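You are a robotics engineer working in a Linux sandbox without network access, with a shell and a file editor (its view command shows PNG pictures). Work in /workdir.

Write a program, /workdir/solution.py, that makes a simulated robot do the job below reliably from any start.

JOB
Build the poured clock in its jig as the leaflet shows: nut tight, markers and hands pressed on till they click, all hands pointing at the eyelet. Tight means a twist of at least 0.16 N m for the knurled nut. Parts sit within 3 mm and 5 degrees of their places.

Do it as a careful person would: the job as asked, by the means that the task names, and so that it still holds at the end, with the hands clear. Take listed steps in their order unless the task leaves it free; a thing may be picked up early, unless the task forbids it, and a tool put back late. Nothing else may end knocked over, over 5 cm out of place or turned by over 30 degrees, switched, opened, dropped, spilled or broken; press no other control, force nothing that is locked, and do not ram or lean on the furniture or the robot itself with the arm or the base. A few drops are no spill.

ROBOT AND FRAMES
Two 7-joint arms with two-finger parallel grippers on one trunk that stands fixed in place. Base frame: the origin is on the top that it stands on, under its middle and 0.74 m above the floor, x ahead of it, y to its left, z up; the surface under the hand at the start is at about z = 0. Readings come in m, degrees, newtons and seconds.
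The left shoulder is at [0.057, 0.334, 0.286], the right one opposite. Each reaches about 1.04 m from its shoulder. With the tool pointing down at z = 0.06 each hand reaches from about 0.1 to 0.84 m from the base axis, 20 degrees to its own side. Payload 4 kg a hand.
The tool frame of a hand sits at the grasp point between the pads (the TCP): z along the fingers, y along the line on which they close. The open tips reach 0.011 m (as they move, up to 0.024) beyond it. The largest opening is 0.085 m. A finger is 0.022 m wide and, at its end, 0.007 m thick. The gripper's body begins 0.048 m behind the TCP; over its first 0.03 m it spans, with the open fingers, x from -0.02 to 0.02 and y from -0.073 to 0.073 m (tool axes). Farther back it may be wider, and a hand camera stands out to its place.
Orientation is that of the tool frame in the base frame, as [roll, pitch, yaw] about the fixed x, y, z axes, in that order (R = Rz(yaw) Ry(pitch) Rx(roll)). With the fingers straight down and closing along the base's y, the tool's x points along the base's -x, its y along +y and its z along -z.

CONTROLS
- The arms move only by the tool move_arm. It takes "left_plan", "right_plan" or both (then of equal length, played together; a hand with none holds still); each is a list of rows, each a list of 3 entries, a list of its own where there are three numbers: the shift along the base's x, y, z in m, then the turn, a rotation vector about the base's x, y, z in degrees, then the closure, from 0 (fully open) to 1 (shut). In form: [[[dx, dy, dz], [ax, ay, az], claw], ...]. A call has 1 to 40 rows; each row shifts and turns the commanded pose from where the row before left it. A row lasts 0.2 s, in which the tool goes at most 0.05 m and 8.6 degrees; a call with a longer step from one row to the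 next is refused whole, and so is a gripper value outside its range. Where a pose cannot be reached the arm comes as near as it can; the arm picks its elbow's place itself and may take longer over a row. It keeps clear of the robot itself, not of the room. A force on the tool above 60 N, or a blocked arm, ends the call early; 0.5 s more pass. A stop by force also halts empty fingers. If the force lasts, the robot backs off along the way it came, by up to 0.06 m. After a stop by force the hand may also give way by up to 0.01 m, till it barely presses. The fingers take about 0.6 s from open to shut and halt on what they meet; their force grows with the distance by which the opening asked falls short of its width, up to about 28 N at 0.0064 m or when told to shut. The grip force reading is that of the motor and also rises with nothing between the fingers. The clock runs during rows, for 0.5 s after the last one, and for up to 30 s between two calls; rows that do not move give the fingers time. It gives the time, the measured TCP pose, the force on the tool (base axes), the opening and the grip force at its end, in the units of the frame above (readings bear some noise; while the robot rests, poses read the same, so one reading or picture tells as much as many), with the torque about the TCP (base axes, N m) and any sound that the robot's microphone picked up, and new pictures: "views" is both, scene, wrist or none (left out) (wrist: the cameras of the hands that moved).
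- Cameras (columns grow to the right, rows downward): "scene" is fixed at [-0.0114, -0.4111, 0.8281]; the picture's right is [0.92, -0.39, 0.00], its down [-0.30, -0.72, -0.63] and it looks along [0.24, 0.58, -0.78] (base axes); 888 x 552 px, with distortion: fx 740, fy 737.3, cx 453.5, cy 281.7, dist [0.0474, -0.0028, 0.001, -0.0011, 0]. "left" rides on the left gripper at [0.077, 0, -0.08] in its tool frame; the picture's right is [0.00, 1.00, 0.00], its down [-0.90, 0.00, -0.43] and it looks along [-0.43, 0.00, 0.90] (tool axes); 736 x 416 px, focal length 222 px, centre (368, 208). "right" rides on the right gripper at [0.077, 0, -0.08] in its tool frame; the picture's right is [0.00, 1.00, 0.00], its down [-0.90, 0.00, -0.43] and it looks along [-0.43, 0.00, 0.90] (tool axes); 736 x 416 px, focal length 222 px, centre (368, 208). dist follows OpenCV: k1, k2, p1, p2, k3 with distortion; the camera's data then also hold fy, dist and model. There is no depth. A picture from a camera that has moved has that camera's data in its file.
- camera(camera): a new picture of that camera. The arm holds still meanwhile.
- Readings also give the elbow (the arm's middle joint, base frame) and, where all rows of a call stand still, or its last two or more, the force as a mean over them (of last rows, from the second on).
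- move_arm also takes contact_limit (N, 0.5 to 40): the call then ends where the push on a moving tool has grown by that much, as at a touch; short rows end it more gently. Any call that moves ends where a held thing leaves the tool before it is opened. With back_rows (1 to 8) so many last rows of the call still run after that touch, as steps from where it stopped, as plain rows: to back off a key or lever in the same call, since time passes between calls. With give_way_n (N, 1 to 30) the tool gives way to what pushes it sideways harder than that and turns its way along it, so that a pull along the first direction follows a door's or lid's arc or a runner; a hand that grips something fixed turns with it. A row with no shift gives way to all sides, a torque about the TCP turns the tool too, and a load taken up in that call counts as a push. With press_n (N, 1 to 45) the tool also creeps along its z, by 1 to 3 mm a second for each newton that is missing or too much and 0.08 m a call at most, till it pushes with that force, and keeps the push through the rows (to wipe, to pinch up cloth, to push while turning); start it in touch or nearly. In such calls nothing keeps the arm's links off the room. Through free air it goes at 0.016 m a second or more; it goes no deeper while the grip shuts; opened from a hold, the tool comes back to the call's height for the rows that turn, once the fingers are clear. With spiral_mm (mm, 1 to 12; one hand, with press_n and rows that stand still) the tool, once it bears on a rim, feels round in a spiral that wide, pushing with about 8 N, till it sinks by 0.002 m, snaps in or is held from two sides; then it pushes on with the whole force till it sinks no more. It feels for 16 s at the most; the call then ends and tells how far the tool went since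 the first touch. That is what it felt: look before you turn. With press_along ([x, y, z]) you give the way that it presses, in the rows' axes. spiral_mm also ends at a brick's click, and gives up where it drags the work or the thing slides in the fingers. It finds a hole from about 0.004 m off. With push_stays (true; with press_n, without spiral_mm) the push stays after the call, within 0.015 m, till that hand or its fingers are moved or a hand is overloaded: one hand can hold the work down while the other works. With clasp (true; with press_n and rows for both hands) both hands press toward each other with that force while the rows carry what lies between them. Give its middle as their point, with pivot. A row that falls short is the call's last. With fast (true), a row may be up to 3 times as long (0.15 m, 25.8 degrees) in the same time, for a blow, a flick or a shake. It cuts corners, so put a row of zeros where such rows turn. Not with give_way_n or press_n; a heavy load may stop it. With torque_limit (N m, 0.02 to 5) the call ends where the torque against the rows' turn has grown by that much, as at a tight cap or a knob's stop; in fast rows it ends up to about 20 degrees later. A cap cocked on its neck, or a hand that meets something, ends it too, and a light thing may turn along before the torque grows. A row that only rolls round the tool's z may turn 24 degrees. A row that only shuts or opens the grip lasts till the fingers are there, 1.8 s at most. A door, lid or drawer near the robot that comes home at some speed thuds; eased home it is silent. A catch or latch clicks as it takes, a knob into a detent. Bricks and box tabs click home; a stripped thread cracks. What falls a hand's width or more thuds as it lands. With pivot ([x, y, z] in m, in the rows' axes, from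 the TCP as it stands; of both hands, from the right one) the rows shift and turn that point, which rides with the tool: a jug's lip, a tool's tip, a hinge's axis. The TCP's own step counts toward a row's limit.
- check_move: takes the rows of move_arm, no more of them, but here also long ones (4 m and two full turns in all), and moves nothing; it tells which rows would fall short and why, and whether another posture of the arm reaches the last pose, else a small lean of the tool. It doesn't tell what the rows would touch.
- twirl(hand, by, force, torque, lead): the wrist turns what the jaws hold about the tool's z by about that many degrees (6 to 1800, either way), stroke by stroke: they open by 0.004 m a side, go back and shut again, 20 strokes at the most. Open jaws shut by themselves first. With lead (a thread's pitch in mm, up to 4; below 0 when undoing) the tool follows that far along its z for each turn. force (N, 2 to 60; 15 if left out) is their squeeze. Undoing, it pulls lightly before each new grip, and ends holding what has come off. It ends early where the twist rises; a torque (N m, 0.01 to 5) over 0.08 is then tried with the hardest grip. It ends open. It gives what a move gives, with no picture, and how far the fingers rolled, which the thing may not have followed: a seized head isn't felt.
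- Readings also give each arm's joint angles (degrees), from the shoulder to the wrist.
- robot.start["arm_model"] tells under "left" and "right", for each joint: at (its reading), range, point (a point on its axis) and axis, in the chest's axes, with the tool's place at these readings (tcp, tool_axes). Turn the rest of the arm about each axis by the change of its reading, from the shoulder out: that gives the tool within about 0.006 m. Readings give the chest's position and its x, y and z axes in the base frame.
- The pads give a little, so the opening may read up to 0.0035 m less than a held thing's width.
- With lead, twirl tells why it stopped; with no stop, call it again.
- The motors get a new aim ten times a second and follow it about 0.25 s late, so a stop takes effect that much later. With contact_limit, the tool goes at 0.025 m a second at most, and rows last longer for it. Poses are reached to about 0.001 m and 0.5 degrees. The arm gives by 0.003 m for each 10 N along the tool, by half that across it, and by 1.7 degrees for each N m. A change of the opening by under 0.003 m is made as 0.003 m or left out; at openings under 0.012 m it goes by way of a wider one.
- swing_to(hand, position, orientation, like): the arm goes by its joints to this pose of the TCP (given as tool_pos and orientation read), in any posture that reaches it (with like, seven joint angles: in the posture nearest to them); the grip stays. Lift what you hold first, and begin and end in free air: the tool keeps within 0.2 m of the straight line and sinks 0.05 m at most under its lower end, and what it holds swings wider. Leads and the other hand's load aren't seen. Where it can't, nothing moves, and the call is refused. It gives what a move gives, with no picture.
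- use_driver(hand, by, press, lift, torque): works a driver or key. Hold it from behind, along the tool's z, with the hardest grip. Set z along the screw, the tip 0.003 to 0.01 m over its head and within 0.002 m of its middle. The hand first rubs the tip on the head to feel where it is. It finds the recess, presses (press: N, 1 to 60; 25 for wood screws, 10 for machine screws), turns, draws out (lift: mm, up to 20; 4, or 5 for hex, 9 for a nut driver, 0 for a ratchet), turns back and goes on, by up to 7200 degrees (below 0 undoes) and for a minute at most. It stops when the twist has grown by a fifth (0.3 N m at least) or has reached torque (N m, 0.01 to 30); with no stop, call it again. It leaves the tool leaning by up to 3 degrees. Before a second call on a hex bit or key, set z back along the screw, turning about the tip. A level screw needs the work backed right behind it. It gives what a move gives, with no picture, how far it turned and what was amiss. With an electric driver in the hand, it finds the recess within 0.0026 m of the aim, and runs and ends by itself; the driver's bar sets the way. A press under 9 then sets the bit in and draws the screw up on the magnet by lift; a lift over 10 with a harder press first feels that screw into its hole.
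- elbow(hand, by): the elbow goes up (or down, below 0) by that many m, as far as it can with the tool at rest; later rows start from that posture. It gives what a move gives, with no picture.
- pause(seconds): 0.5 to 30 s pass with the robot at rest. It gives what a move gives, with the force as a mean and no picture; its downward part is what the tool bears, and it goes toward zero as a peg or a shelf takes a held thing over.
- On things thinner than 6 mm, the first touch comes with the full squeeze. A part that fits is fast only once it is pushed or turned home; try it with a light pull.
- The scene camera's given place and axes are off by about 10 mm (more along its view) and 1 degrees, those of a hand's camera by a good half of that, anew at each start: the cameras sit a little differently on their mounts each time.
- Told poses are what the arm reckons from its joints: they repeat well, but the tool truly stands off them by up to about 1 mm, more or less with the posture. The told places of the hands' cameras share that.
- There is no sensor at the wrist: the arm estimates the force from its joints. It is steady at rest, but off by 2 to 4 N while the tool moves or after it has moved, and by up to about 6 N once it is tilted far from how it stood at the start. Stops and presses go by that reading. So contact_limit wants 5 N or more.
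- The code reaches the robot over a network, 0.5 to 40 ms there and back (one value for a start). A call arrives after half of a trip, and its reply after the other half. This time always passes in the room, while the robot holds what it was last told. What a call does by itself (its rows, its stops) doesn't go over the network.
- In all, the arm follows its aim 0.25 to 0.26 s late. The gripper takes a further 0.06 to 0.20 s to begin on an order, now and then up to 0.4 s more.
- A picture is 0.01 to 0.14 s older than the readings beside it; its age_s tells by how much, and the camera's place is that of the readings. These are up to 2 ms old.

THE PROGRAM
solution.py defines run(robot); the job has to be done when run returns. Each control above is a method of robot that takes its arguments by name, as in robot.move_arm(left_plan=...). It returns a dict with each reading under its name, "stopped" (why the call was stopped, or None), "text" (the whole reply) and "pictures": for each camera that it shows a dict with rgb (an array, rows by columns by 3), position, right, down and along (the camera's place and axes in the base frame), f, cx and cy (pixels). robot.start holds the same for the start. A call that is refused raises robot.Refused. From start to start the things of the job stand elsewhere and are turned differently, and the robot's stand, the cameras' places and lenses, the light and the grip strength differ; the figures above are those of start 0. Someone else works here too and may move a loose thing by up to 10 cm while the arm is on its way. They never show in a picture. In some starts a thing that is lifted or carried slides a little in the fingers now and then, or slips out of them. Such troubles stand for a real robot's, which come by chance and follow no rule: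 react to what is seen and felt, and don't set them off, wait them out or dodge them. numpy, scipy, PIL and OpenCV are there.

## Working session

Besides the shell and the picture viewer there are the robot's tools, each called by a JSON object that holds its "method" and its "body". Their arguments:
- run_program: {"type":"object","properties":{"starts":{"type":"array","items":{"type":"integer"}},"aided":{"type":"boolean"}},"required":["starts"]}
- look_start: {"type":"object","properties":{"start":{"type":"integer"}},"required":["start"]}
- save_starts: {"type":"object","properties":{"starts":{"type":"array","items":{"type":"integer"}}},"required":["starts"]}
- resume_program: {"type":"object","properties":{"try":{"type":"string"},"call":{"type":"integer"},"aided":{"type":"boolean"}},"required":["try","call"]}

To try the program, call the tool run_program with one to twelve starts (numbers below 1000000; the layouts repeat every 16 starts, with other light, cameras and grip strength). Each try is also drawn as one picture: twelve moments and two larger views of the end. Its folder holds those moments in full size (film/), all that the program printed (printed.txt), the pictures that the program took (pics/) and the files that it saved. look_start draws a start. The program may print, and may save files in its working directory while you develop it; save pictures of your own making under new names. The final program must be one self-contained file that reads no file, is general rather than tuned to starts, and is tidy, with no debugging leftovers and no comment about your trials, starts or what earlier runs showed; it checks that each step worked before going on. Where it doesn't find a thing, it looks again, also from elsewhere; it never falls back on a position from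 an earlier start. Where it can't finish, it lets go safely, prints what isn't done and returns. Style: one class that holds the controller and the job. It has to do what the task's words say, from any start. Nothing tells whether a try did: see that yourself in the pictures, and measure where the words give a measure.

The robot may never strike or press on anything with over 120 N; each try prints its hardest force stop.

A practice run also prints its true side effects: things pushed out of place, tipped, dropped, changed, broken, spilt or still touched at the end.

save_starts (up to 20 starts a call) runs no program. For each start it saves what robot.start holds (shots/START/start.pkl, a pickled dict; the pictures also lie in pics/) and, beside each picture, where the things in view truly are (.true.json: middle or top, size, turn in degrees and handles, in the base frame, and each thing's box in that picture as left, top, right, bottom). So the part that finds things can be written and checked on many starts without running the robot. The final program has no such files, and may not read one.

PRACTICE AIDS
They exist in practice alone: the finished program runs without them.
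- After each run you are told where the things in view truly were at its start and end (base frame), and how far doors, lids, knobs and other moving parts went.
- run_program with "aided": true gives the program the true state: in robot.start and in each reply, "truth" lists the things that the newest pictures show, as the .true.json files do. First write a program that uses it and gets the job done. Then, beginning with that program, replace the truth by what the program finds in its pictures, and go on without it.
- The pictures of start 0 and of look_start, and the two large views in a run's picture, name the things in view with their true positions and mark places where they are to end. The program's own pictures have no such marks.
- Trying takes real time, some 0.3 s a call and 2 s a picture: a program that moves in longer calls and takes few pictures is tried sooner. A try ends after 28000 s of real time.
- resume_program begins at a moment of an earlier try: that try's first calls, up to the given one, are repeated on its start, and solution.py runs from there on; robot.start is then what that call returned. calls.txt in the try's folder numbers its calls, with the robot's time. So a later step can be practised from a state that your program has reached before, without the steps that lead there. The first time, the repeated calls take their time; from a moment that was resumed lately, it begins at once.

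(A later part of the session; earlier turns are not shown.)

View /workdir/v/a.png

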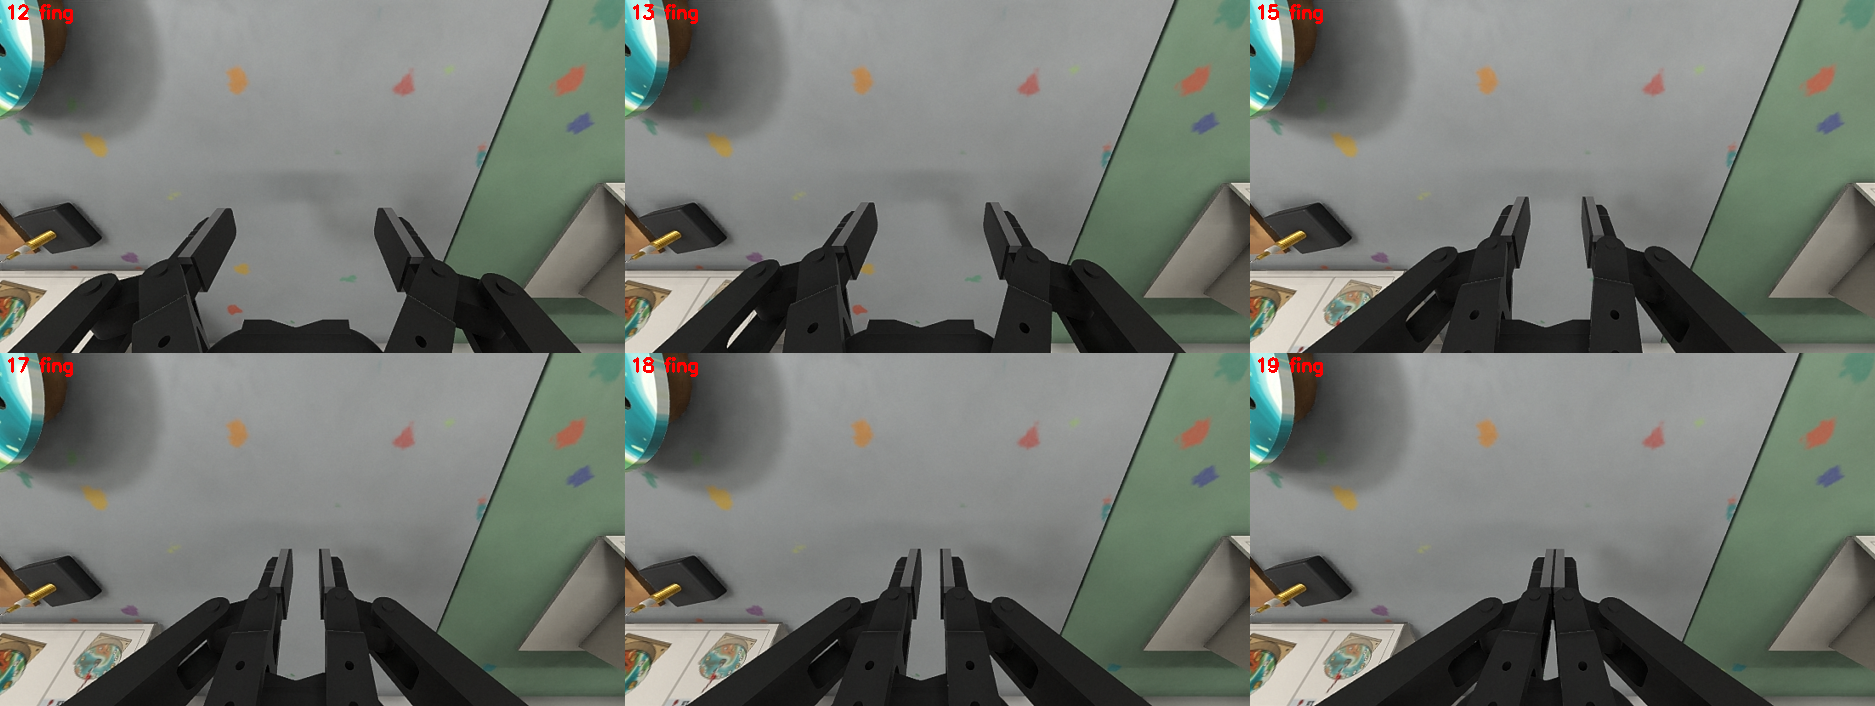

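```bash
cd /workdir; cat > dev/ba.py <<'E'
import pickle,cv2,numpy as np,sys
from scipy.spatial.transform import Rotation as Rot
from scipy.optimize import least_squares
from scipy.sparse import lil_matrix
np.set_printoptions(precision=3,suppress=True,linewidth=160)
def camR(p):
    M=np.array([p['right'],p['down'],p['along']],float).T
    return Rot.from_matrix(M).as_matrix()
def toolpose(p,h):
    return np.array(p['st'][h+'_tool_pos']),Rot.from_euler('xyz',p['st'][h+'_orientation'],degrees=True).as_matrix()
def tracks(P):
    sift=cv2.SIFT_create(contrastThreshold=0.02,enable_precise_upscale=True)
    mask=np.full((416,736),255,np.uint8)
    cv2.fillPoly(mask,[np.array([[0,416],[0,390],[100,305],[200,280],[245,225],[295,225],[295,300],[270,365],[460,365],[430,300],[430,225],[480,225],[530,280],[630,305],[736,390],[736,416]])],0)
    F=[sift.detectAndCompute(cv2.cvtColor(p['rgb'],cv2.COLOR_RGB2GRAY),mask) for p in P]
    uv=[np.array([k.pt for k in f[0]])+0.5 for f in F]
    rays=[np.c_[(u-[368,208])/221.5,np.ones(len(u))]@camR(p).T for u,p in zip(uv,P)]
    rays=[r/np.linalg.norm(r,axis=1)[:,None] for r in rays]
    par={}
    def find(a):
        while par.setdefault(a,a)!=a: a=par[a]
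        return a
    bf=cv2.BFMatcher()
    for i in range(len(P)):
        for j in range(i):
            for m,n in bf.knnMatch(F[i][1],F[j][1],k=2):
                if m.distance<0.7*n.distance and F[i][0][m.queryIdx].size<12:
                    a,b=rays[i][m.queryIdx],rays[j][m.trainIdx]; c=np.cross(a,b); d=P[j]['position']-P[i]['position']
                    if abs(c@d)<0.012*np.linalg.norm(c)+0.0005: par[find((i,m.queryIdx))]=find((j,m.trainIdx))
    G={}
    for a in list(par): G.setdefault(find(a),[]).append(a)
    obs=[];X=[]
    for g in G.values():
        if len(g)<3 or len({a for a,b in g})<len(g): continue
        A=0;b=0
        for i,k in g:
            M=np.eye(3)-np.outer(rays[i][k],rays[i][k]);A=A+M;b=b+M@P[i]['position']
        if np.linalg.eigvalsh(A)[0]<0.03: continue
        x=np.linalg.solve(A,b)
        if not -0.03<x[2]<0.3: continue
        for i,k in g: obs.append((i,len(X),*uv[i][k]))
        X.append(x)
    return np.array(obs),np.array(X)
def solve(P,freef=False,sp=0.0004,sr=0.001):
    obs,X=tracks(P); n=len(P)
    Rc=np.array([camR(p) for p in P]); pc=np.array([p['position'] for p in P])
    x=np.r_[np.zeros(8),np.zeros(6*n),X.ravel()]
    def cams(x):
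        e=x[8:8+6*n].reshape(n,6)
        R=Rot.from_rotvec(e[:,3:]).as_matrix()@Rc@Rot.from_rotvec(x[3:6]).as_matrix()
        return R,pc+Rc@x[:3]+e[:,:3]
    for it in range(3):
        ci=obs[:,0].astype(int);pi=obs[:,1].astype(int)
        def rp(x):
            R,p=cams(x);Y=x[8+6*n:].reshape(-1,3)
            q=np.einsum('nji,nj->ni',R[ci],Y[pi]-p[ci]); u=q[:,:2]/q[:,2:]
            return u*(1+x[7]*(u**2).sum(1))[:,None]*221.5*(1+x[6])+[368,208]-obs[:,2:]
        def res(x):
            r=rp(x)/0.2
            if it==0: r=r/5
            m=np.linalg.norm(r,axis=1,keepdims=True); r=r*np.sqrt(np.log1p(m*m/2)*2)/(m+1e-9)
            return np.r_[r.ravel(),(x[8:8+6*n].reshape(n,6)/([sp]*3+[sr]*3)).ravel(),x[6:8]*(1 if freef else 1e6)]
        for k in range(25):
            r=res(x); m=len(obs); J=lil_matrix((len(r),len(x)))
            import scipy.sparse as S
            rows=[];cols=[];vals=[]
            def add(idx,colof):
                d=np.zeros(len(x));d[idx]=1e-7;v=((res(x+d)-r)/1e-7)[:2*m]
                rows.append(np.arange(2*m));cols.append(np.repeat(colof,2));vals.append(v)
            for a in range(8): add([a],np.full(m,a))
            for a in range(6): add(8+a+6*np.arange(n),8+a+6*ci)
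            for a in range(3): add(8+6*n+a+3*np.arange(len(X)),8+6*n+a+3*pi)
            rows.append(2*m+np.arange(6*n));cols.append(8+np.arange(6*n));vals.append(np.tile(1/np.array([sp]*3+[sr]*3),n))
            rows.append(2*m+6*n+np.arange(2));cols.append([6,7]);vals.append([1 if freef else 1e6]*2)
            J=S.csr_matrix((np.concatenate(vals),(np.concatenate(rows),np.concatenate(cols))),shape=(len(r),len(x)))
            H=J.T@J; from scipy.sparse.linalg import spsolve
            lam=1e-7
            while lam<1e3:
                dx=spsolve((H+S.diags(H.diagonal()*lam+1e-3)).tocsc(),-J.T@r)
                if (res(x+dx)**2).sum()<(r**2).sum(): x=x+dx;break
                lam*=30
        e=np.linalg.norm(rp(x),axis=1); keep=e<(3 if it==0 else 0.9)
        cnt=np.bincount(pi[keep],minlength=len(X)); obs=obs[keep&(cnt[pi]>=2)]
    print('obs',len(obs),'med px',np.median(e),'t mm',x[:3]*1000,'rot deg',np.degrees(x[3:6]),'f,k1',x[6:8])
    return x[:8],x[8:8+6*n].reshape(n,6),cams(x),x[8+6*n:].reshape(-1,3)
if __name__=='__main__':
    L=pickle.load(open('runs/005_start0/log.pkl','rb')); L4=pickle.load(open('runs/004_start0/log.pkl','rb'))
    out={}
    for h,P in (('left',L[:12]+L4[:15]),('right',L[21:32]+L4[15:])):
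        p,R=toolpose(P[0],h); print(R.T@(P[0]['position']-p),R.T@camR(P[0]))
        solve(P,True)
        x,e,c,X=solve(P); print(np.c_[e[:,:3]*1000,np.degrees(e[:,3:])][::2]); 
        print('table z',np.median(X[abs(X[:,2])<0.004,2]),'face z',np.median(X[abs(X[:,2]-0.051)<0.003,2]))
        out[h]=(x,P,c)
    pickle.dump(out,open('dev/ba0.pkl','wb'))
E
time python3 dev/ba.py
```

```text
[ 0.077 -0.001 -0.08 ] [[-0.    -0.903 -0.43 ]
 [ 1.    -0.001  0.002]
 [-0.002 -0.43   0.903]]
obs 1655 med px 0.14116363339630927 t mm [4.947 4.692 1.35 ] rot deg [ 0.222 -0.092  0.108] f,k1 [0. 0.]
obs 1666 med px 0.1389989526433881 t mm [4.967 4.699 1.411] rot deg [ 0.217 -0.093  0.107] f,k1 [-0.  0.]
[[-0.057  0.167 -0.102 -0.025  0.022 -0.038]
 [ 0.064 -0.07   0.015  0.014  0.011  0.006]
 [-0.056 -0.236 -0.136  0.004  0.018 -0.008]
 [ 0.232 -0.092 -0.203 -0.012 -0.002  0.004]
 [ 0.16  -0.334  0.405  0.013 -0.04  -0.024]
 [-0.111  0.106  0.038 -0.024  0.052 -0.003]
 [ 0.034 -0.208  0.307  0.009  0.012  0.003]
 [ 0.184 -0.052 -0.114 -0.051 -0.01   0.068]
 [-0.162  0.126 -0.143  0.017  0.048  0.012]
 [ 0.017  0.027 -0.162  0.013 -0.01  -0.061]
 [-0.243  0.193 -0.053  0.048 -0.022  0.003]
 [ 0.226 -0.005 -0.251 -0.009  0.005 -0.   ]
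 [-0.102  0.022  0.303  0.025  0.004 -0.006]
 [ 0.246  0.162  0.167  0.011 -0.034  0.005]]
table z 7.472441921069277e-05 face z 0.050799593390782556
[ 0.077 -0.    -0.081] [[-0.    -0.903 -0.429]
 [ 1.    -0.001  0.001]
 [-0.001 -0.429  0.903]]
obs 937 med px 0.12418167808672845 t mm [-5.958  5.806 -5.893] rot deg [-0.142 -0.034 -0.175] f,k1 [-0.001  0.   ]
obs 931 med px 0.1215103782121072 t mm [-5.919  5.779 -6.149] rot deg [-0.154 -0.05  -0.172] f,k1 [-0.  0.]
[[ 0.084 -0.073  0.495 -0.048  0.028 -0.018]
 [-0.016  0.022 -0.103 -0.024 -0.015 -0.06 ]
 [-0.433 -0.215  0.194 -0.025  0.008  0.039]
 [-0.352 -0.122  0.021  0.026 -0.022 -0.007]
 [ 0.241  0.028  0.011  0.037 -0.055 -0.001]
 [ 0.243 -0.055 -0.202 -0.017  0.007  0.021]
 [-0.085  0.284 -0.37  -0.013 -0.033 -0.042]
 [-0.293  0.189  0.046  0.017  0.004  0.011]
 [-0.148 -0.139 -0.066  0.014  0.007  0.014]
 [-0.053 -0.154 -0.092 -0.009  0.01  -0.012]]
table z 0.0008015661067196828 face z 0.05213382015176904
real	1m10.144s
user	1m17.665s
sys	0m1.803s
```

```bash
cd /workdir; cat > dev/vis.py <<'E'
import pickle,cv2,numpy as np,sys
from scipy.spatial.transform import Rotation as Rot
np.set_printoptions(precision=3,suppress=True,linewidth=160)
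class V:
    def __init__(s,rgb,R,p,meta=None):
        s.rgb=rgb.astype(np.float32);s.R=R;s.p=np.array(p)*1000;s.f=221.5;s.c=np.array([367.5,207.5]);s.meta=meta
    def project(s,P):
        q=(np.asarray(P,float)-s.p)@s.R; return q[...,:2]/q[...,2:]*s.f+s.c
    def ray(s,uv):
        u=(np.asarray(uv,float)-s.c)/s.f; return np.concatenate([u,np.ones(u.shape[:-1]+(1,))],-1)@s.R.T
    def hit(s,uv,z):
        r=s.ray(uv); return s.p+r*((z-s.p[2])/r[...,2:])
    def sample(s,uv):
        return cv2.remap(s.rgb,uv.astype(np.float32),None,cv2.INTER_CUBIC)
    def ortho(s,c,half,res,z):
        g=np.arange(-half,half,res); X,Y=np.meshgrid(g,g,indexing='ij')
        return s.sample(s.project(np.stack([c[0]-X,c[1]-Y,0*X+z],-1)))
def tri(a):
    A=0;b=0
    for v,u in a:
        r=v.ray(u);r/=np.linalg.norm(r);M=np.eye(3)-np.outer(r,r);A=A+M;b=b+M@v.p
    return np.linalg.solve(A,b)
def edges(v,uv,n,reach):
    t=np.arange(-reach-1,reach+1.01,0.25)
    tan=n[:,::-1]*[1,-1]
    pr=sum(v.sample(uv[:,None]+n[:,None]*t[:,None]+tan[:,None]*k) for k in(-.7,0,.7))/3
    g=np.linalg.norm(pr[:,4:]-pr[:,:-4],axis=2);t=t[2:-2]
    pk=(g[:,1:-1]>=g[:,2:])&(g[:,1:-1]>g[:,:-2])
    sc=pk*np.sqrt(g[:,1:-1])*np.exp(-0.5*(t[1:-1]/reach)**2*2)
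    i=sc.argmax(1)+1;r=np.arange(len(uv));a,b,c=g[r,i-1],g[r,i],g[r,i+1]
    return t[i]+0.25*0.5*(a-c)/np.minimum(a-2*b+c,-1e-6),b*(sc.max(1)>0)
def fit(views,model,x,reaches=(4,3,2,1.5,1,1),free=None,verbose=True):
    x=np.array(x,float);free=list(range(len(x))) if free is None else free
    for reach in reaches:
        D=[]
        for v in views:
            P,T=model(x,v);uv=v.project(P);t=v.project(P+T*0.01)-uv;n=t[:,::-1]*[1,-1];n/=np.linalg.norm(n,axis=1,keepdims=True)+1e-12
            d,g=edges(v,uv,n,reach)
            J=[]
            for k in free:
                y=x.copy();y[k]+=1e-3;J.append(((v.project(model(y,v)[0])-uv)*n).sum(1)/1e-3)
            D.append(np.c_[d,np.clip((g-3)/15,0,1),np.array(J).T])
        D=np.vstack(D);d,w0,J=D[:,0],D[:,1],D[:,2:];dx=np.zeros(len(free))
        for k in range(12):
            r=d-J@dx;w=w0/(1+(r/(reach*0.25))**2)**2
            dx=np.linalg.solve((J.T*w)@J+1e-3*np.eye(len(free)),(J.T*w)@d)
        x[free]+=dx
    if verbose: print('fit',x,'inl',round((w0*(abs(r)<0.5)).mean(),2),'mad',round(np.median(abs(r[w0>.5])),2))
    return x
def circ(c,r,n=40,a0=0,a1=360):
    a=np.radians(np.linspace(a0,a1,n,endpoint=False)+(a1-a0)/n/2);u=np.c_[np.cos(a),np.sin(a),0*a]
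    return np.array(c)+r*u,np.c_[-u[:,1],u[:,0],0*a]
def seg(a,b,n=12):
    a=np.array(a,float);b=np.array(b,float);t=(np.arange(n)+.5)/n
    return a+t[:,None]*(b-a),np.tile((b-a)/np.linalg.norm(b-a),(n,1))
def join(L): return np.vstack([a for a,b in L]),np.vstack([b for a,b in L])
def place(L,x,y,yaw):
    P,T=join(L);R=Rot.from_euler('z',yaw,degrees=True).as_matrix();return P@R.T+[x,y,0],T@R.T
def show(views,model,x,w,h,z,cols,out='v/a.png',c=None):
    ims=[]
    for v in views:
        uv=v.project(model(x,v)[0]);cc=(uv.min(0)+uv.max(0))/2 if c is None else v.project(c)
        M=np.array([[z,0,w*z/2-cc[0]*z],[0,z,h*z/2-cc[1]*z]],float)
        im=cv2.warpAffine(np.clip(v.rgb[:,:,::-1],0,255).astype(np.uint8),M,(int(w*z),int(h*z)),flags=cv2.INTER_CUBIC)
        for u in uv@M[:,:2].T+M[:,2]: cv2.circle(im,tuple(np.round(u*16).astype(int)),16,(255,0,255),-1,cv2.LINE_AA,4)
        ims.append(im)
    while len(ims)%cols: ims.append(0*ims[0])
    cv2.imwrite(out,np.vstack([np.hstack(ims[i:i+cols]) for i in range(0,len(ims),cols)]))
def load0():
    o=pickle.load(open('dev/ba0.pkl','rb'))
    return {h:[V(p['rgb'],R,c,p) for p,R,c in zip(o[h][1],*o[h][2])] for h in o},{h:o[h][0] for h in o}
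E
cat > dev/m1.py <<'E'
import sys;sys.path.insert(0,'dev')
from vis import *
W,M=load0();L=W['left'];R=W['right']
o=12
def px(u,v,col,row): return np.array([(u-578*col)/1.7+368-170,(v-510*row)/1.7+195-150])
print('wall corner',tri([(L[o+10],px(1601,205,2,0)),(L[o+11],px(458,692,0,1)),(L[o+9],px(933,104,1,0)),(L[o+8],px(203,123,0,0))]))
print('wall corner in',tri([(L[o+10],px(1573,212,2,0)),(L[o+11],px(429,701,0,1)),(L[o+9],px(915,132,1,0))]))
print('wall corner2',tri([(L[o+10],px(1270,205,2,0)),(L[o+11],px(96,694,0,1))]))
print('pocket',tri([(L[o+10],px(1506,172,2,0)),(L[o+11],px(351,672,0,1)),(L[o+9],px(836,154,1,0)),(L[o+8],px(181,205,0,0))]))
print('pocket3',tri([(L[o+10],px(1376,296,2,0)),(L[o+11],px(204,819,0,1)),(L[o+9],px(843,314,1,0)),(L[o+8],px(307,306,0,0))]))
print('base',tri([(L[o+10],px(1603,65,2,0)),(L[o+11],px(436,594,0,1)),(L[o+8],px(63,68,0,0))]))
print('pin',tri([(L[o+10],px(1437,344,2,0)),(L[o+11],px(277,862,0,1)),(L[o+9],px(906,324,1,0)),(L[o+8],px(349,298,0,0))]))
print('screw',tri([(L[o+10],px(1576,89,2,0)),(L[o+9],px(830,12,1,0)),(L[o+8],px(96,97,0,0))]))
print('eye',tri([(L[o+12],px(840,886,1,1)),(L[o+13],px(1421,856,2,1))]),L[o+12].hit(px(840,886,1,1),51),L[o+12].hit(px(858,777,1,1),51),L[o+12].hit(px(832,939,1,1),51))
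def face(x,v):
    z=x[3]
    return place([circ([0,0,z],x[4],120),circ([0,0,z],x[5],20),circ([x[6],0,z],x[7],14),circ([x[6],0,z],x[11],16)]+[circ([x[8]*np.cos(k*np.pi/6),x[8]*np.sin(k*np.pi/6),z],x[9+(k%3>0)],14) for k in range(12)],*x[:3])
x=fit(L[o+12:o+15],face,[260,285,-9,51,90,5.3,50,3.2,74,4.7,3.8,6])
show(L[o+12:o+14],face,x,260,260,3.4,2)
E
python3 dev/m1.py
```

```text
wall corner [294.758 177.475  45.597]
wall corner in [297.649 165.349  45.154]
wall corner2 [294.075  22.23   46.991]
pocket [281.695 133.452  35.317]
pocket3 [348.999  65.68   34.315]
base [234.679 180.559  12.476]
pin [364.545 100.05   57.425]
screw [244.604 169.315  11.157]
eye [309.164 276.406  51.08 ] [309.184 276.559  51.   ] [260.346 284.591  51.   ] [332.992 272.981  51.   ]
fit [260.342 283.944  -8.824  50.594  89.905   5.12   50.049   3.481  74.061   4.81    3.77    6.239] inl 0.92 mad 0.14
```

View /workdir/v/a.png

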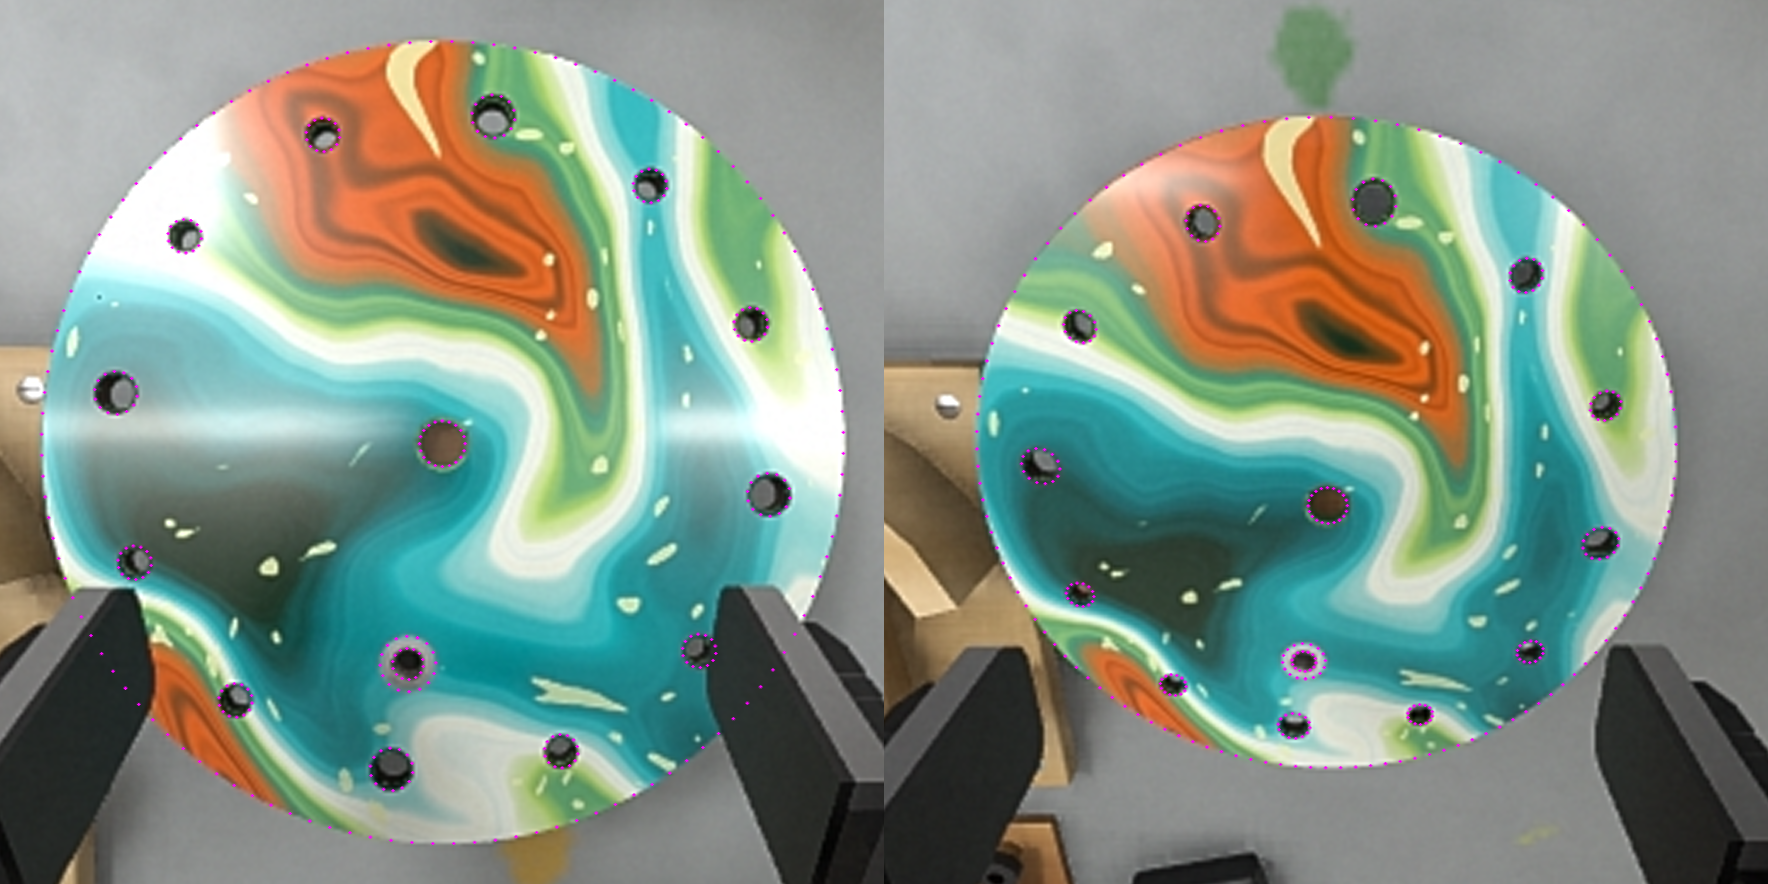

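```bash
cd /workdir; cat > dev/m2.py <<'E'
import sys;sys.path.insert(0,'dev')
from vis import *
W,M=load0();L=W['left'];R=W['right'];o=12
def sq(h,z,n=14,hy=None):
    hy=hy or h
    c=[(h,hy,z),(-h,hy,z),(-h,-hy,z),(h,-hy,z)];return [seg(c[i],c[i-1],n) for i in range(4)]
def jig(x,v):
    z,ro,ri,zp,po,pi,zb,b,ga,pz,pr,px=x[3:]
    arcs=[circ([0,0,z],r,30,a-75,a+75) for r in(ro,ri) for a in (0,180)]
    ends=[seg([s*ri*np.sin(np.radians(ga)),t*ri*np.cos(np.radians(ga)),z],[s*ro*np.sin(np.radians(ga)),t*ro*np.cos(np.radians(ga)),z],5) for s in(1,-1) for t in(1,-1)]
    return place(arcs+ends+sq(po,zp)+sq(pi,zp)+sq(b,zb,30)+[circ([px,0,pz],pr,12)],*x[:3])
vs=L[o+8:o+12]+L[1:12]
x=fit(vs,jig,[315.5,99.7,0,45.5,80,68,35,34,29,12,81,15,57,2.5,50],reaches=(2,1.5,1,1))
show([L[o+9],L[o+11]],jig,x,240,240,3.6,2,'v/b.png')
x=fit(R[1:11],jig,x,reaches=(2,1.5,1,1))
def cyl(c,r,z0,z1,v,n=6):
    d=np.array(c[:2])-v.p[:2];d/=np.linalg.norm(d);s=np.array([-d[1],d[0]])*r
    return [seg([*(c[:2]+k*s),z0],[*(c[:2]+k*s),z1],n) for k in(1,-1)]
def mov(x,v):
    h,z=x[3:5];c=x[:2]
    A=place(sq(h,z),*x[:3])
    d=c-v.p[:2];a=np.degrees(np.arctan2(d[1],d[0]))
    return join([A]+cyl(c,x[5],18,34,v)+cyl(c,x[6],38,42,v,4)+cyl(c,x[7],45,49,v,4)+[circ([*c,x[8]],x[5],8,a+110,a+250),circ([*c,x[9]],x[6],8,a+110,a+250),circ([*c,x[10]],x[7],6,a+110,a+250),circ([*c,x[11]],1,4,a-60,a+60)])
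x=fit(L[o:o+4],mov,[476,229,13,28,16,4.7,3.5,2,36,44,50,55],reaches=(2,1.5,1,1))
show(L[o+1:o+3],mov,x,100,110,8,2)
E
python3 dev/m2.py
```

```text
fit [315.073  99.379   0.004  46.157  80.542  67.714  34.22   33.975  28.704   9.863  81.891  15.059  57.428   1.521  50.044] inl 0.84 mad 0.14
fit [314.391 100.161   0.008  47.54   80.645  67.678  35.471  34.054  28.719  11.291  81.912  15.023  58.612   1.646  50.229] inl 0.84 mad 0.14
fit [476.195 228.781  12.987  27.694  14.096   5.137   3.618   2.053  36.757  43.798  50.332  55.117] inl 0.74 mad 0.18
```

View /workdir/v/a.png

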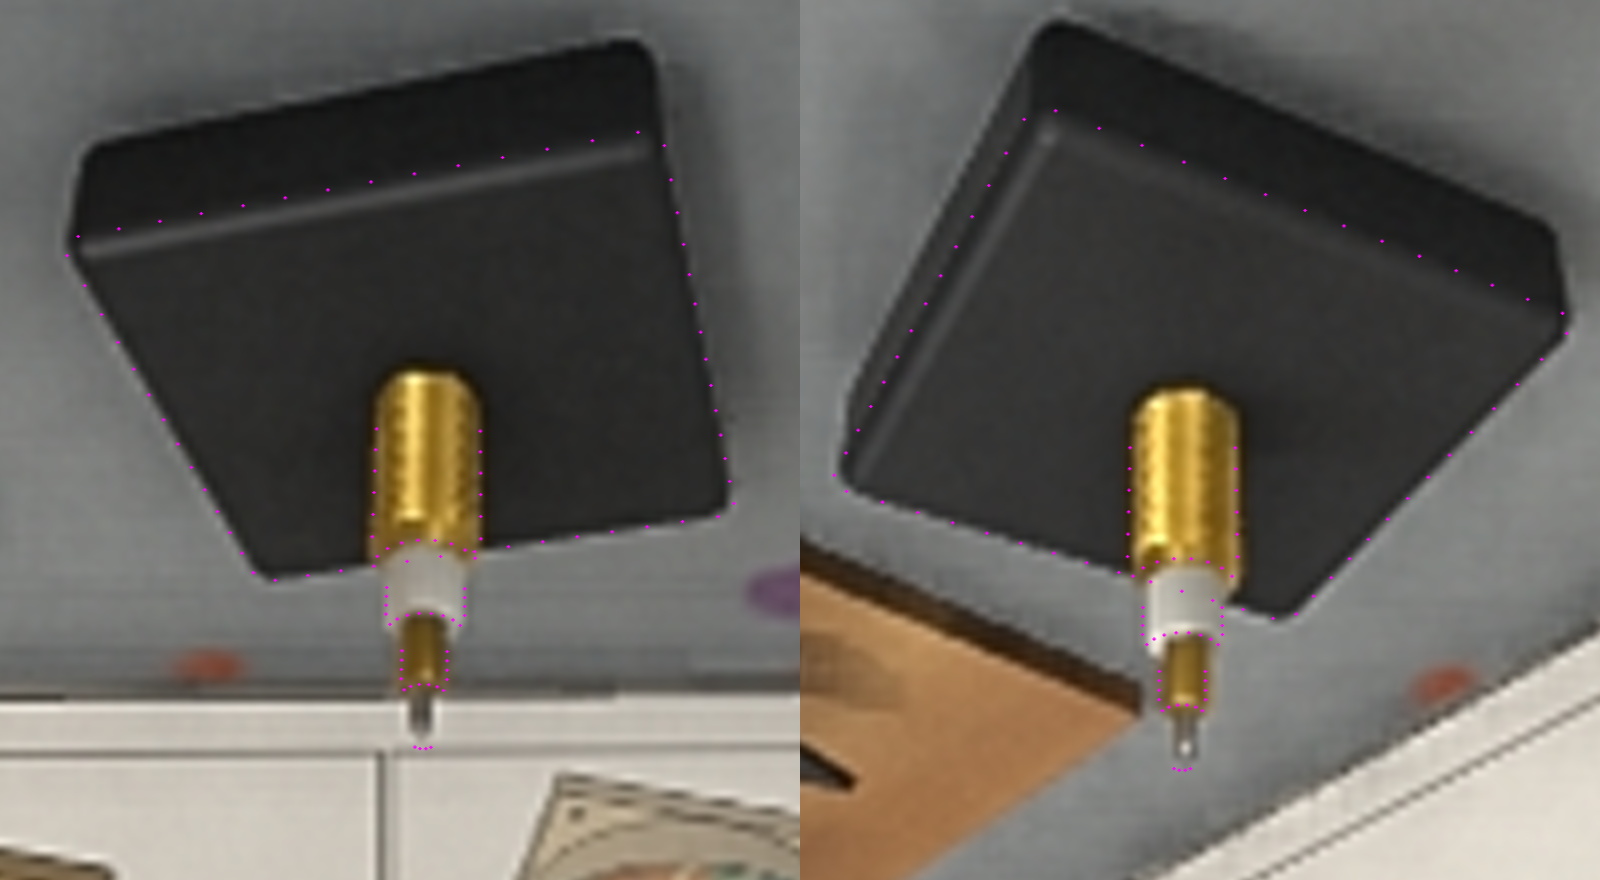

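View /workdir/v/b.png

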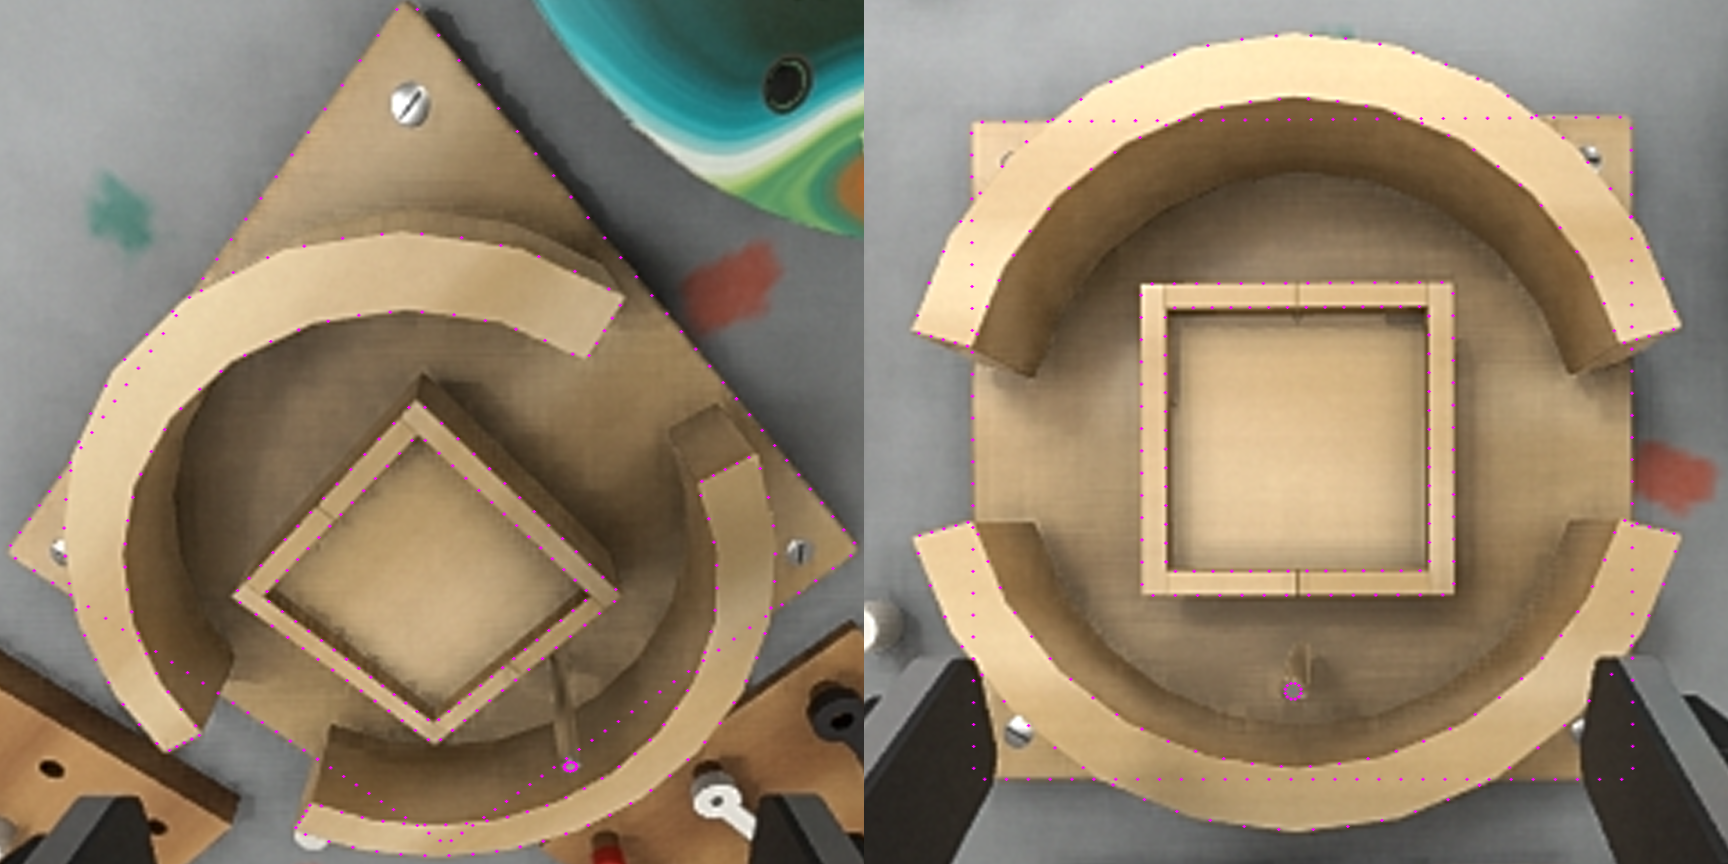

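```bash
cd /workdir; cat > dev/m3.py <<'E'
import sys;sys.path.insert(0,'dev')
from vis import *
W,M=load0();L=W['left'];R=W['right'];o=12
def hand(x,v):
    z,ro,ri,w,l1,l2,zb,w1=x[3:]
    A=[circ([0,0,z],ro,24,35,325)]+([circ([0,0,z],ri,14)] if ri>0.5 else [])
    for s in(1,-1): A+=[seg([ro+2,s*w,zb],[l1,s*w1,zb],14),seg([l1,s*w1,zb],[l2,0,zb],6)]
    return place(A,*x[:3])
vs=L[o+4:o+8]
def px(u,v,col,row): return np.array([(u-480*col)/2+368-120,(v-400*row)/2+195-100])
X=[]
for nm,a,b,t,t2 in (('h',(376,510),(1560,508),(371,660),(1734,512)),('m',(232,514),(1580,605),(237,710),(1757,609)),('s',(86,517),(1593,663),(107,731),(1753,667))):
    h=tri([(vs[0],px(*a,0,1)),(vs[3],px(*b,3,1))]);t=tri([(vs[0],px(*t,0,1)),(vs[3],px(*t2,3,1))]);print(nm,h,t)
X=[fit(vs,hand,[438.5,149,1,19,9,3.5,4.5,38,50,18,4.5],reaches=(3,2,1.5,1,1)),
fit(vs,hand,[439.5,103,1,19,7.5,2,3.5,52,65,18,3.5],reaches=(3,2,1.5,1,1)),
fit(vs,hand,[440,57,1,22,5.5,0,1.3,60,72,18,1.2],reaches=(3,2,1.5,1,1),free=[0,1,2,3,4,6,9,10])]
show([vs[0],vs[2],vs[3]],lambda x,v:join([hand(x,v) for x in X]),0,230,160,4,2)
def ring(x,v): return join([circ(x[:3],x[3],30),circ(x[:3],x[4],16)])
vs=R[11:15]
for c in ([430,-66,20,13.5,5.3],[409,-113,19,11.5,5.3],[388,-161,25,11.5,5]):
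    fit(vs,ring,c,reaches=(3,2,1.5,1,1))
E
python3 dev/m3.py
```

```text
h [437.198 147.968  19.732] [486.92  149.442  18.219]
m [438.33  102.025  19.436] [504.635 103.547  18.261]
s [439.167  54.285  16.852] [513.325  57.265  17.012]
fit [437.193 147.786   1.527  19.388   8.466   3.496   4.816  37.359  51.508  18.328   4.847] inl 0.8 mad 0.17
fit [438.282 101.753   1.454  19.369   7.313   2.107   3.468  54.14   68.099  18.926   3.476] inl 0.99 mad 0.1
fit [439.387  55.825   2.143  21.192   5.115   0.      1.159  60.     72.     16.984   0.452] inl 0.82 mad 0.14
fit [429.113 -65.234  19.973  13.813   5.256] inl 0.89 mad 0.17
fit [ 408.466 -112.873   18.609   12.169    5.132] inl 0.95 mad 0.16
fit [ 387.9   -160.539   24.909   10.866    5.124] inl 0.79 mad 0.16
```

View /workdir/v/a.png

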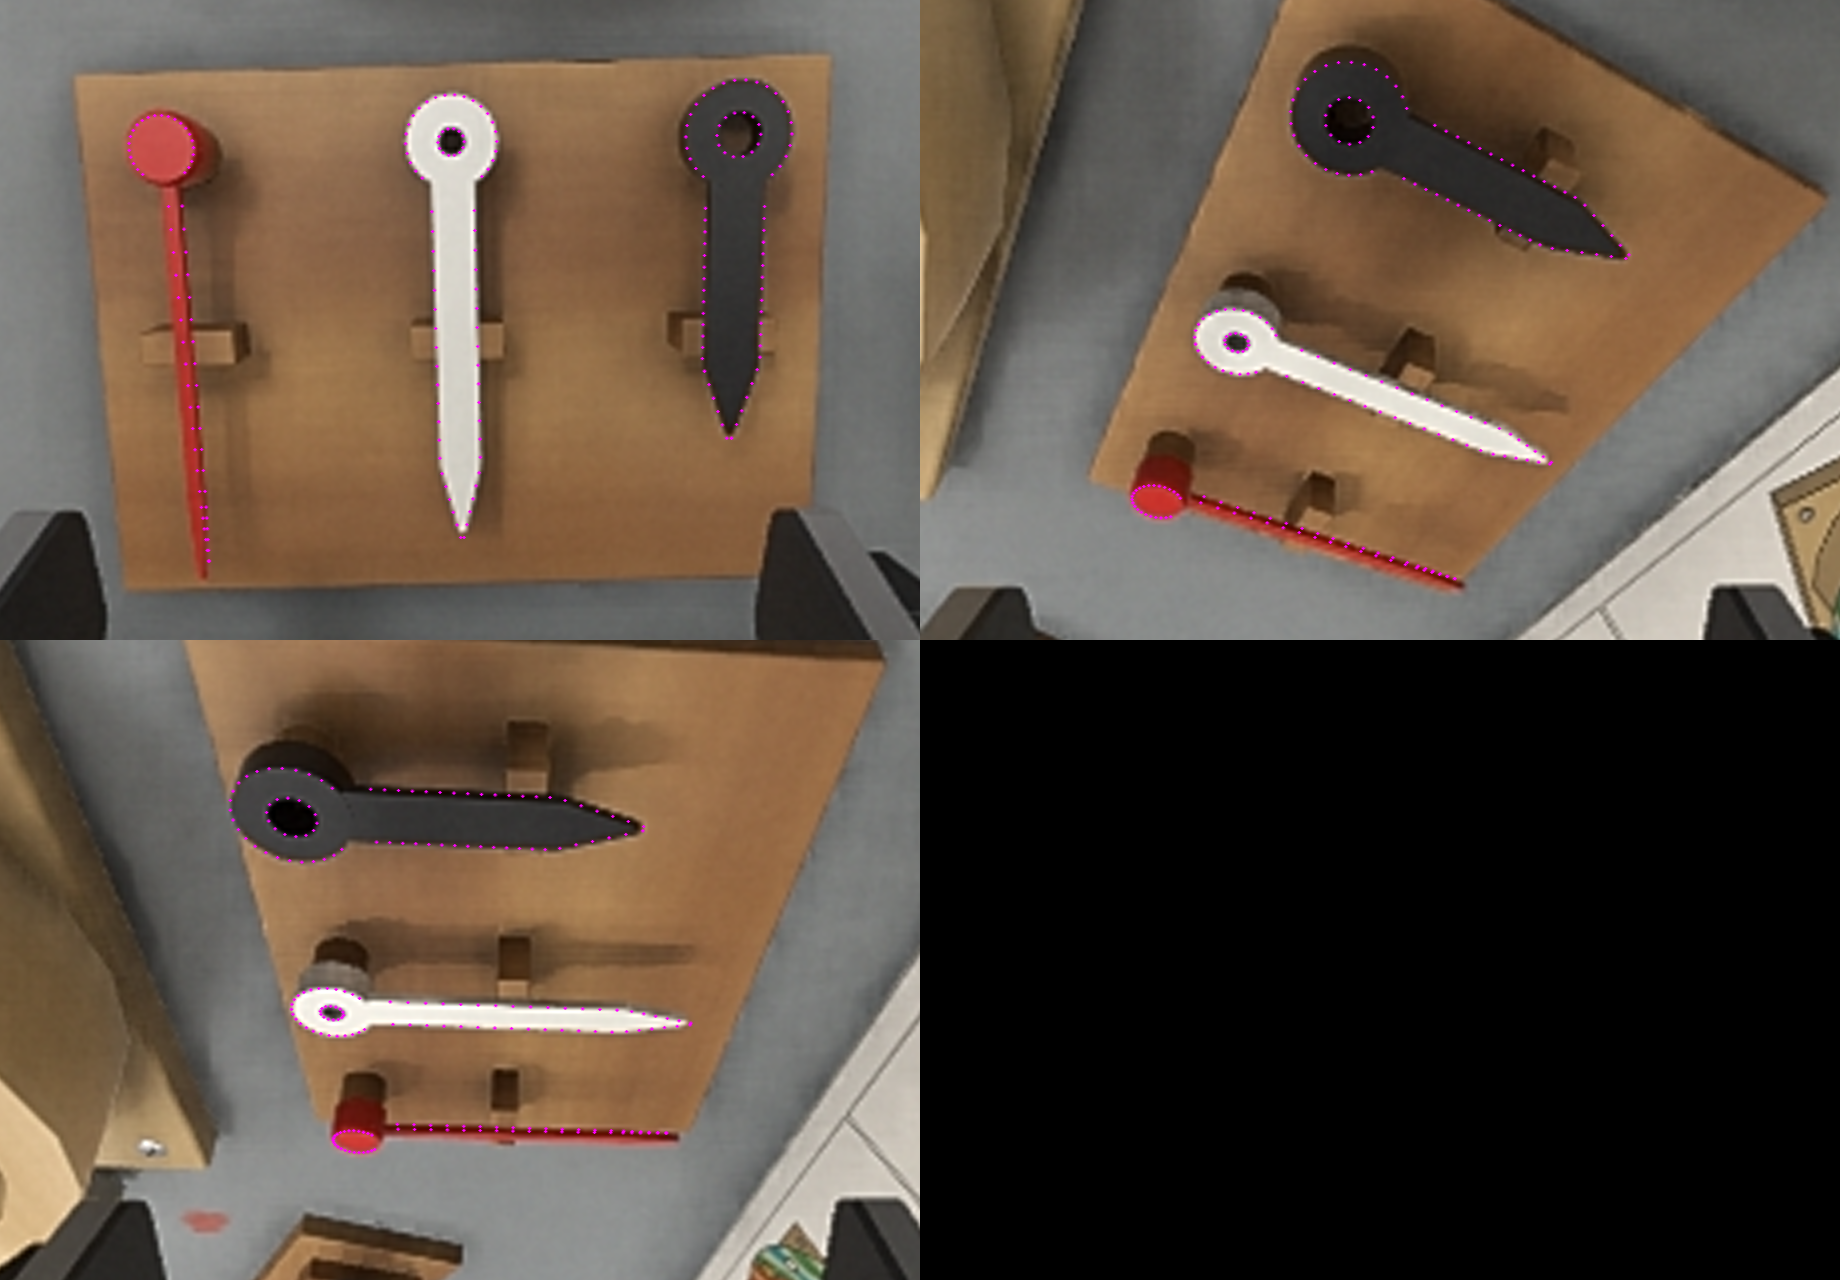

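```bash
cd /workdir
cat > dev/base1.py <<'E'
import numpy as np, pickle, os, time, cv2
from scipy.spatial.transform import Rotation as Rot
np.set_printoptions(precision=2,suppress=True,linewidth=160)
def Rz(d): return Rot.from_euler('z',d,degrees=True).as_matrix()
def Ry(d): return Rot.from_euler('y',d,degrees=True).as_matrix()
def Rx(d): return Rot.from_euler('x',d,degrees=True).as_matrix()
DOWN=np.diag([-1.,1.,-1.])
CAM=np.array([77.,0,-80]); ALONG=np.array([-0.429,0,0.9033])
def A(*x): return np.array(x,float)
def tip(w): return 11+np.sqrt(57.12**2-(w/2-4.9)**2)-43
class B:
    def __init__(s,robot):
        s.r=robot; s.st=robot.start; s.log=[]; s.n=0
        s.claw={h:0. for h in('left','right')}
        s.cmd={h:s.pose(h) for h in('left','right')}
    def call(s,name,**kw):
        s.n+=1; r=getattr(s.r,name)(**kw)
        if 'time' in r: s.st=r
        return r
    def pose(s,h):
        return np.array(s.st[h+'_tool_pos'])*1000,Rot.from_euler('xyz',s.st[h+'_orientation'],degrees=True).as_matrix()
    def sync(s,h): s.cmd[h]=s.pose(h)
    def rep(s,h,tag=''):
        p,R=s.pose(h);st=s.st
        extra=[l for l in st['text'].split('\n') if not l.startswith(('time','left','right','chest'))]
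        print(s.n,tag,h[0],p,'e',p-s.cmd[h][0],'w',st[h+'_grip_width'],'F',st[h+'_ft_force'],'T',st[h+'_wrist_torque'],st['stopped'] or '',extra or '')
    def rows(s,h,p,R,step,n=None):
        p0,R0=s.cmd[h]
        d=(p-p0)/1000; w=Rot.from_matrix(R@R0.T).as_rotvec(degrees=True)
        n=n or int(max(1,np.ceil(np.linalg.norm(d)*1000/step),np.ceil(np.linalg.norm(w)/8)))
        s.cmd[h]=(p,R)
        return [[list(d/n),list(w/n),s.claw[h]]]*n
    def go(s,h,p=None,R=None,w=None,step=40,tag='',**kw):
        p=s.cmd[h][0] if p is None else np.array(p,float); R=s.cmd[h][1] if R is None else R
        if w is not None: s.claw[h]=1-w/85
        s.call('move_arm',**{h+'_plan':s.rows(h,p,R,step)},**kw); s.rep(h,tag)
        if s.st['stopped'] or 'press_n' in kw: s.sync(h)
        return s.st
    def by(s,h,d,**kw): return s.go(h,s.cmd[h][0]+d,**kw)
    def fine(s,h,p,R=None):
        p=np.array(p,float)
        s.go(h,p+[0,0,9],R)
        s.go(h,p+[0,0,6])
        for z in(3,0):
            e=s.pose(h)[0]-s.cmd[h][0]
            s.go(h,p+[0,0,z]-e)
        print('   fine err',s.pose(h)[0]-p)
    def look(s,h,tag=''):
        st=s.call('camera',camera=h)
        pic=dict(st['pictures'][h]); 
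        pic['st']={k:v for k,v in s.st.items() if k!='pictures'}; pic['tag']=tag; pic['truth']=st.get('truth'); pic['hand']=h
        s.log.append(pic)
        return pic
    def truth(s,pic,*names):
        for t in pic['truth'] or []:
            if any(n in t['name'] for n in names): print('   TRUE',{k:v for k,v in t.items() if k!='box'})
    def aim(s,target,R,dist):
        return np.array(target)-R@ALONG*dist-R@CAM
    def save(s):
        pickle.dump(s.log,open('log.pkl','wb'))
E
cat > dev/e4.py <<'E'
def run(robot):
    b=B(robot); L='left';R='right'
    r=b.call('check_move',left_plan=[[[-0.3,0,-0.2],[0,0,0],0],[[0,0,0],[0,0,-120],0]]); print({k:v for k,v in r.items() if k not in('truth',)})
    r=b.call('check_move',left_plan=[[[0,-0.35,0],[0,0,0],0]]); print({k:v for k,v in r.items() if k not in('truth',)})
    r=b.call('check_move',left_plan=[[[0,0,-0.05],[0,0,0],0]]); print({k:v for k,v in r.items() if k not in('truth',)})
    b.go(R,[400,-200,300],DOWN)
    b.go(L,[420,400,40],DOWN,w=0)
    for w in (0,12,56,85):
        b.go(L,[420,400,32],w=w); b.go(L,[420,400,0],step=2,contact_limit=5,tag='touch'); b.by(L,[0,0,10])
    b.go(L,[420,400,100],w=75)
    b.go(L,[476.2,228.8,100],Rz(13)@DOWN)
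    b.truth(b.look(L,'pre'),'hand')
    b.fine(L,[476.2,228.8,8+tip(56)])
    b.go(L,w=0); b.go(L,[476.2,228.8,100]); b.look(L,'held')
    b.go(L,[315.1,99.4,100],DOWN)
    b.fine(L,[315.1,99.4,36+8+tip(56)]); b.look(L,'over')
    b.by(L,[0,0,-12],step=2,contact_limit=5,tag='seat')
    b.go(L,w=70); b.by(L,[0,0,60]); b.truth(b.look(L,'placed'),'mov')
    b.go(L,[400,300,200])
    # rubber washer
    Rw=Rz(-23)@DOWN
    b.go(R,[429.1,-65.2,100],Rw,w=40)
    b.fine(R,[429.1,-65.2,17.5+tip(27)-3]); b.go(R,w=23); b.go(R,[429.1,-65.2,130]); b.truth(b.look(R,'held'),'rubber')
    b.go(R,[314.4,100.2,130],DOWN); b.fine(R,[314.4,100.2,85+tip(27)-1.5]); b.look(R,'over')
    b.go(R,[314.4,100.2,40+tip(27)],step=4,contact_limit=5,tag='seat')
    b.go(R,w=40); b.by(R,[0,0,70]); b.truth(b.look(R,'placed'),'rubber','mov')
    b.save()
E
cat dev/base1.py dev/e4.py > solution.py
```

```text
(no output)
```

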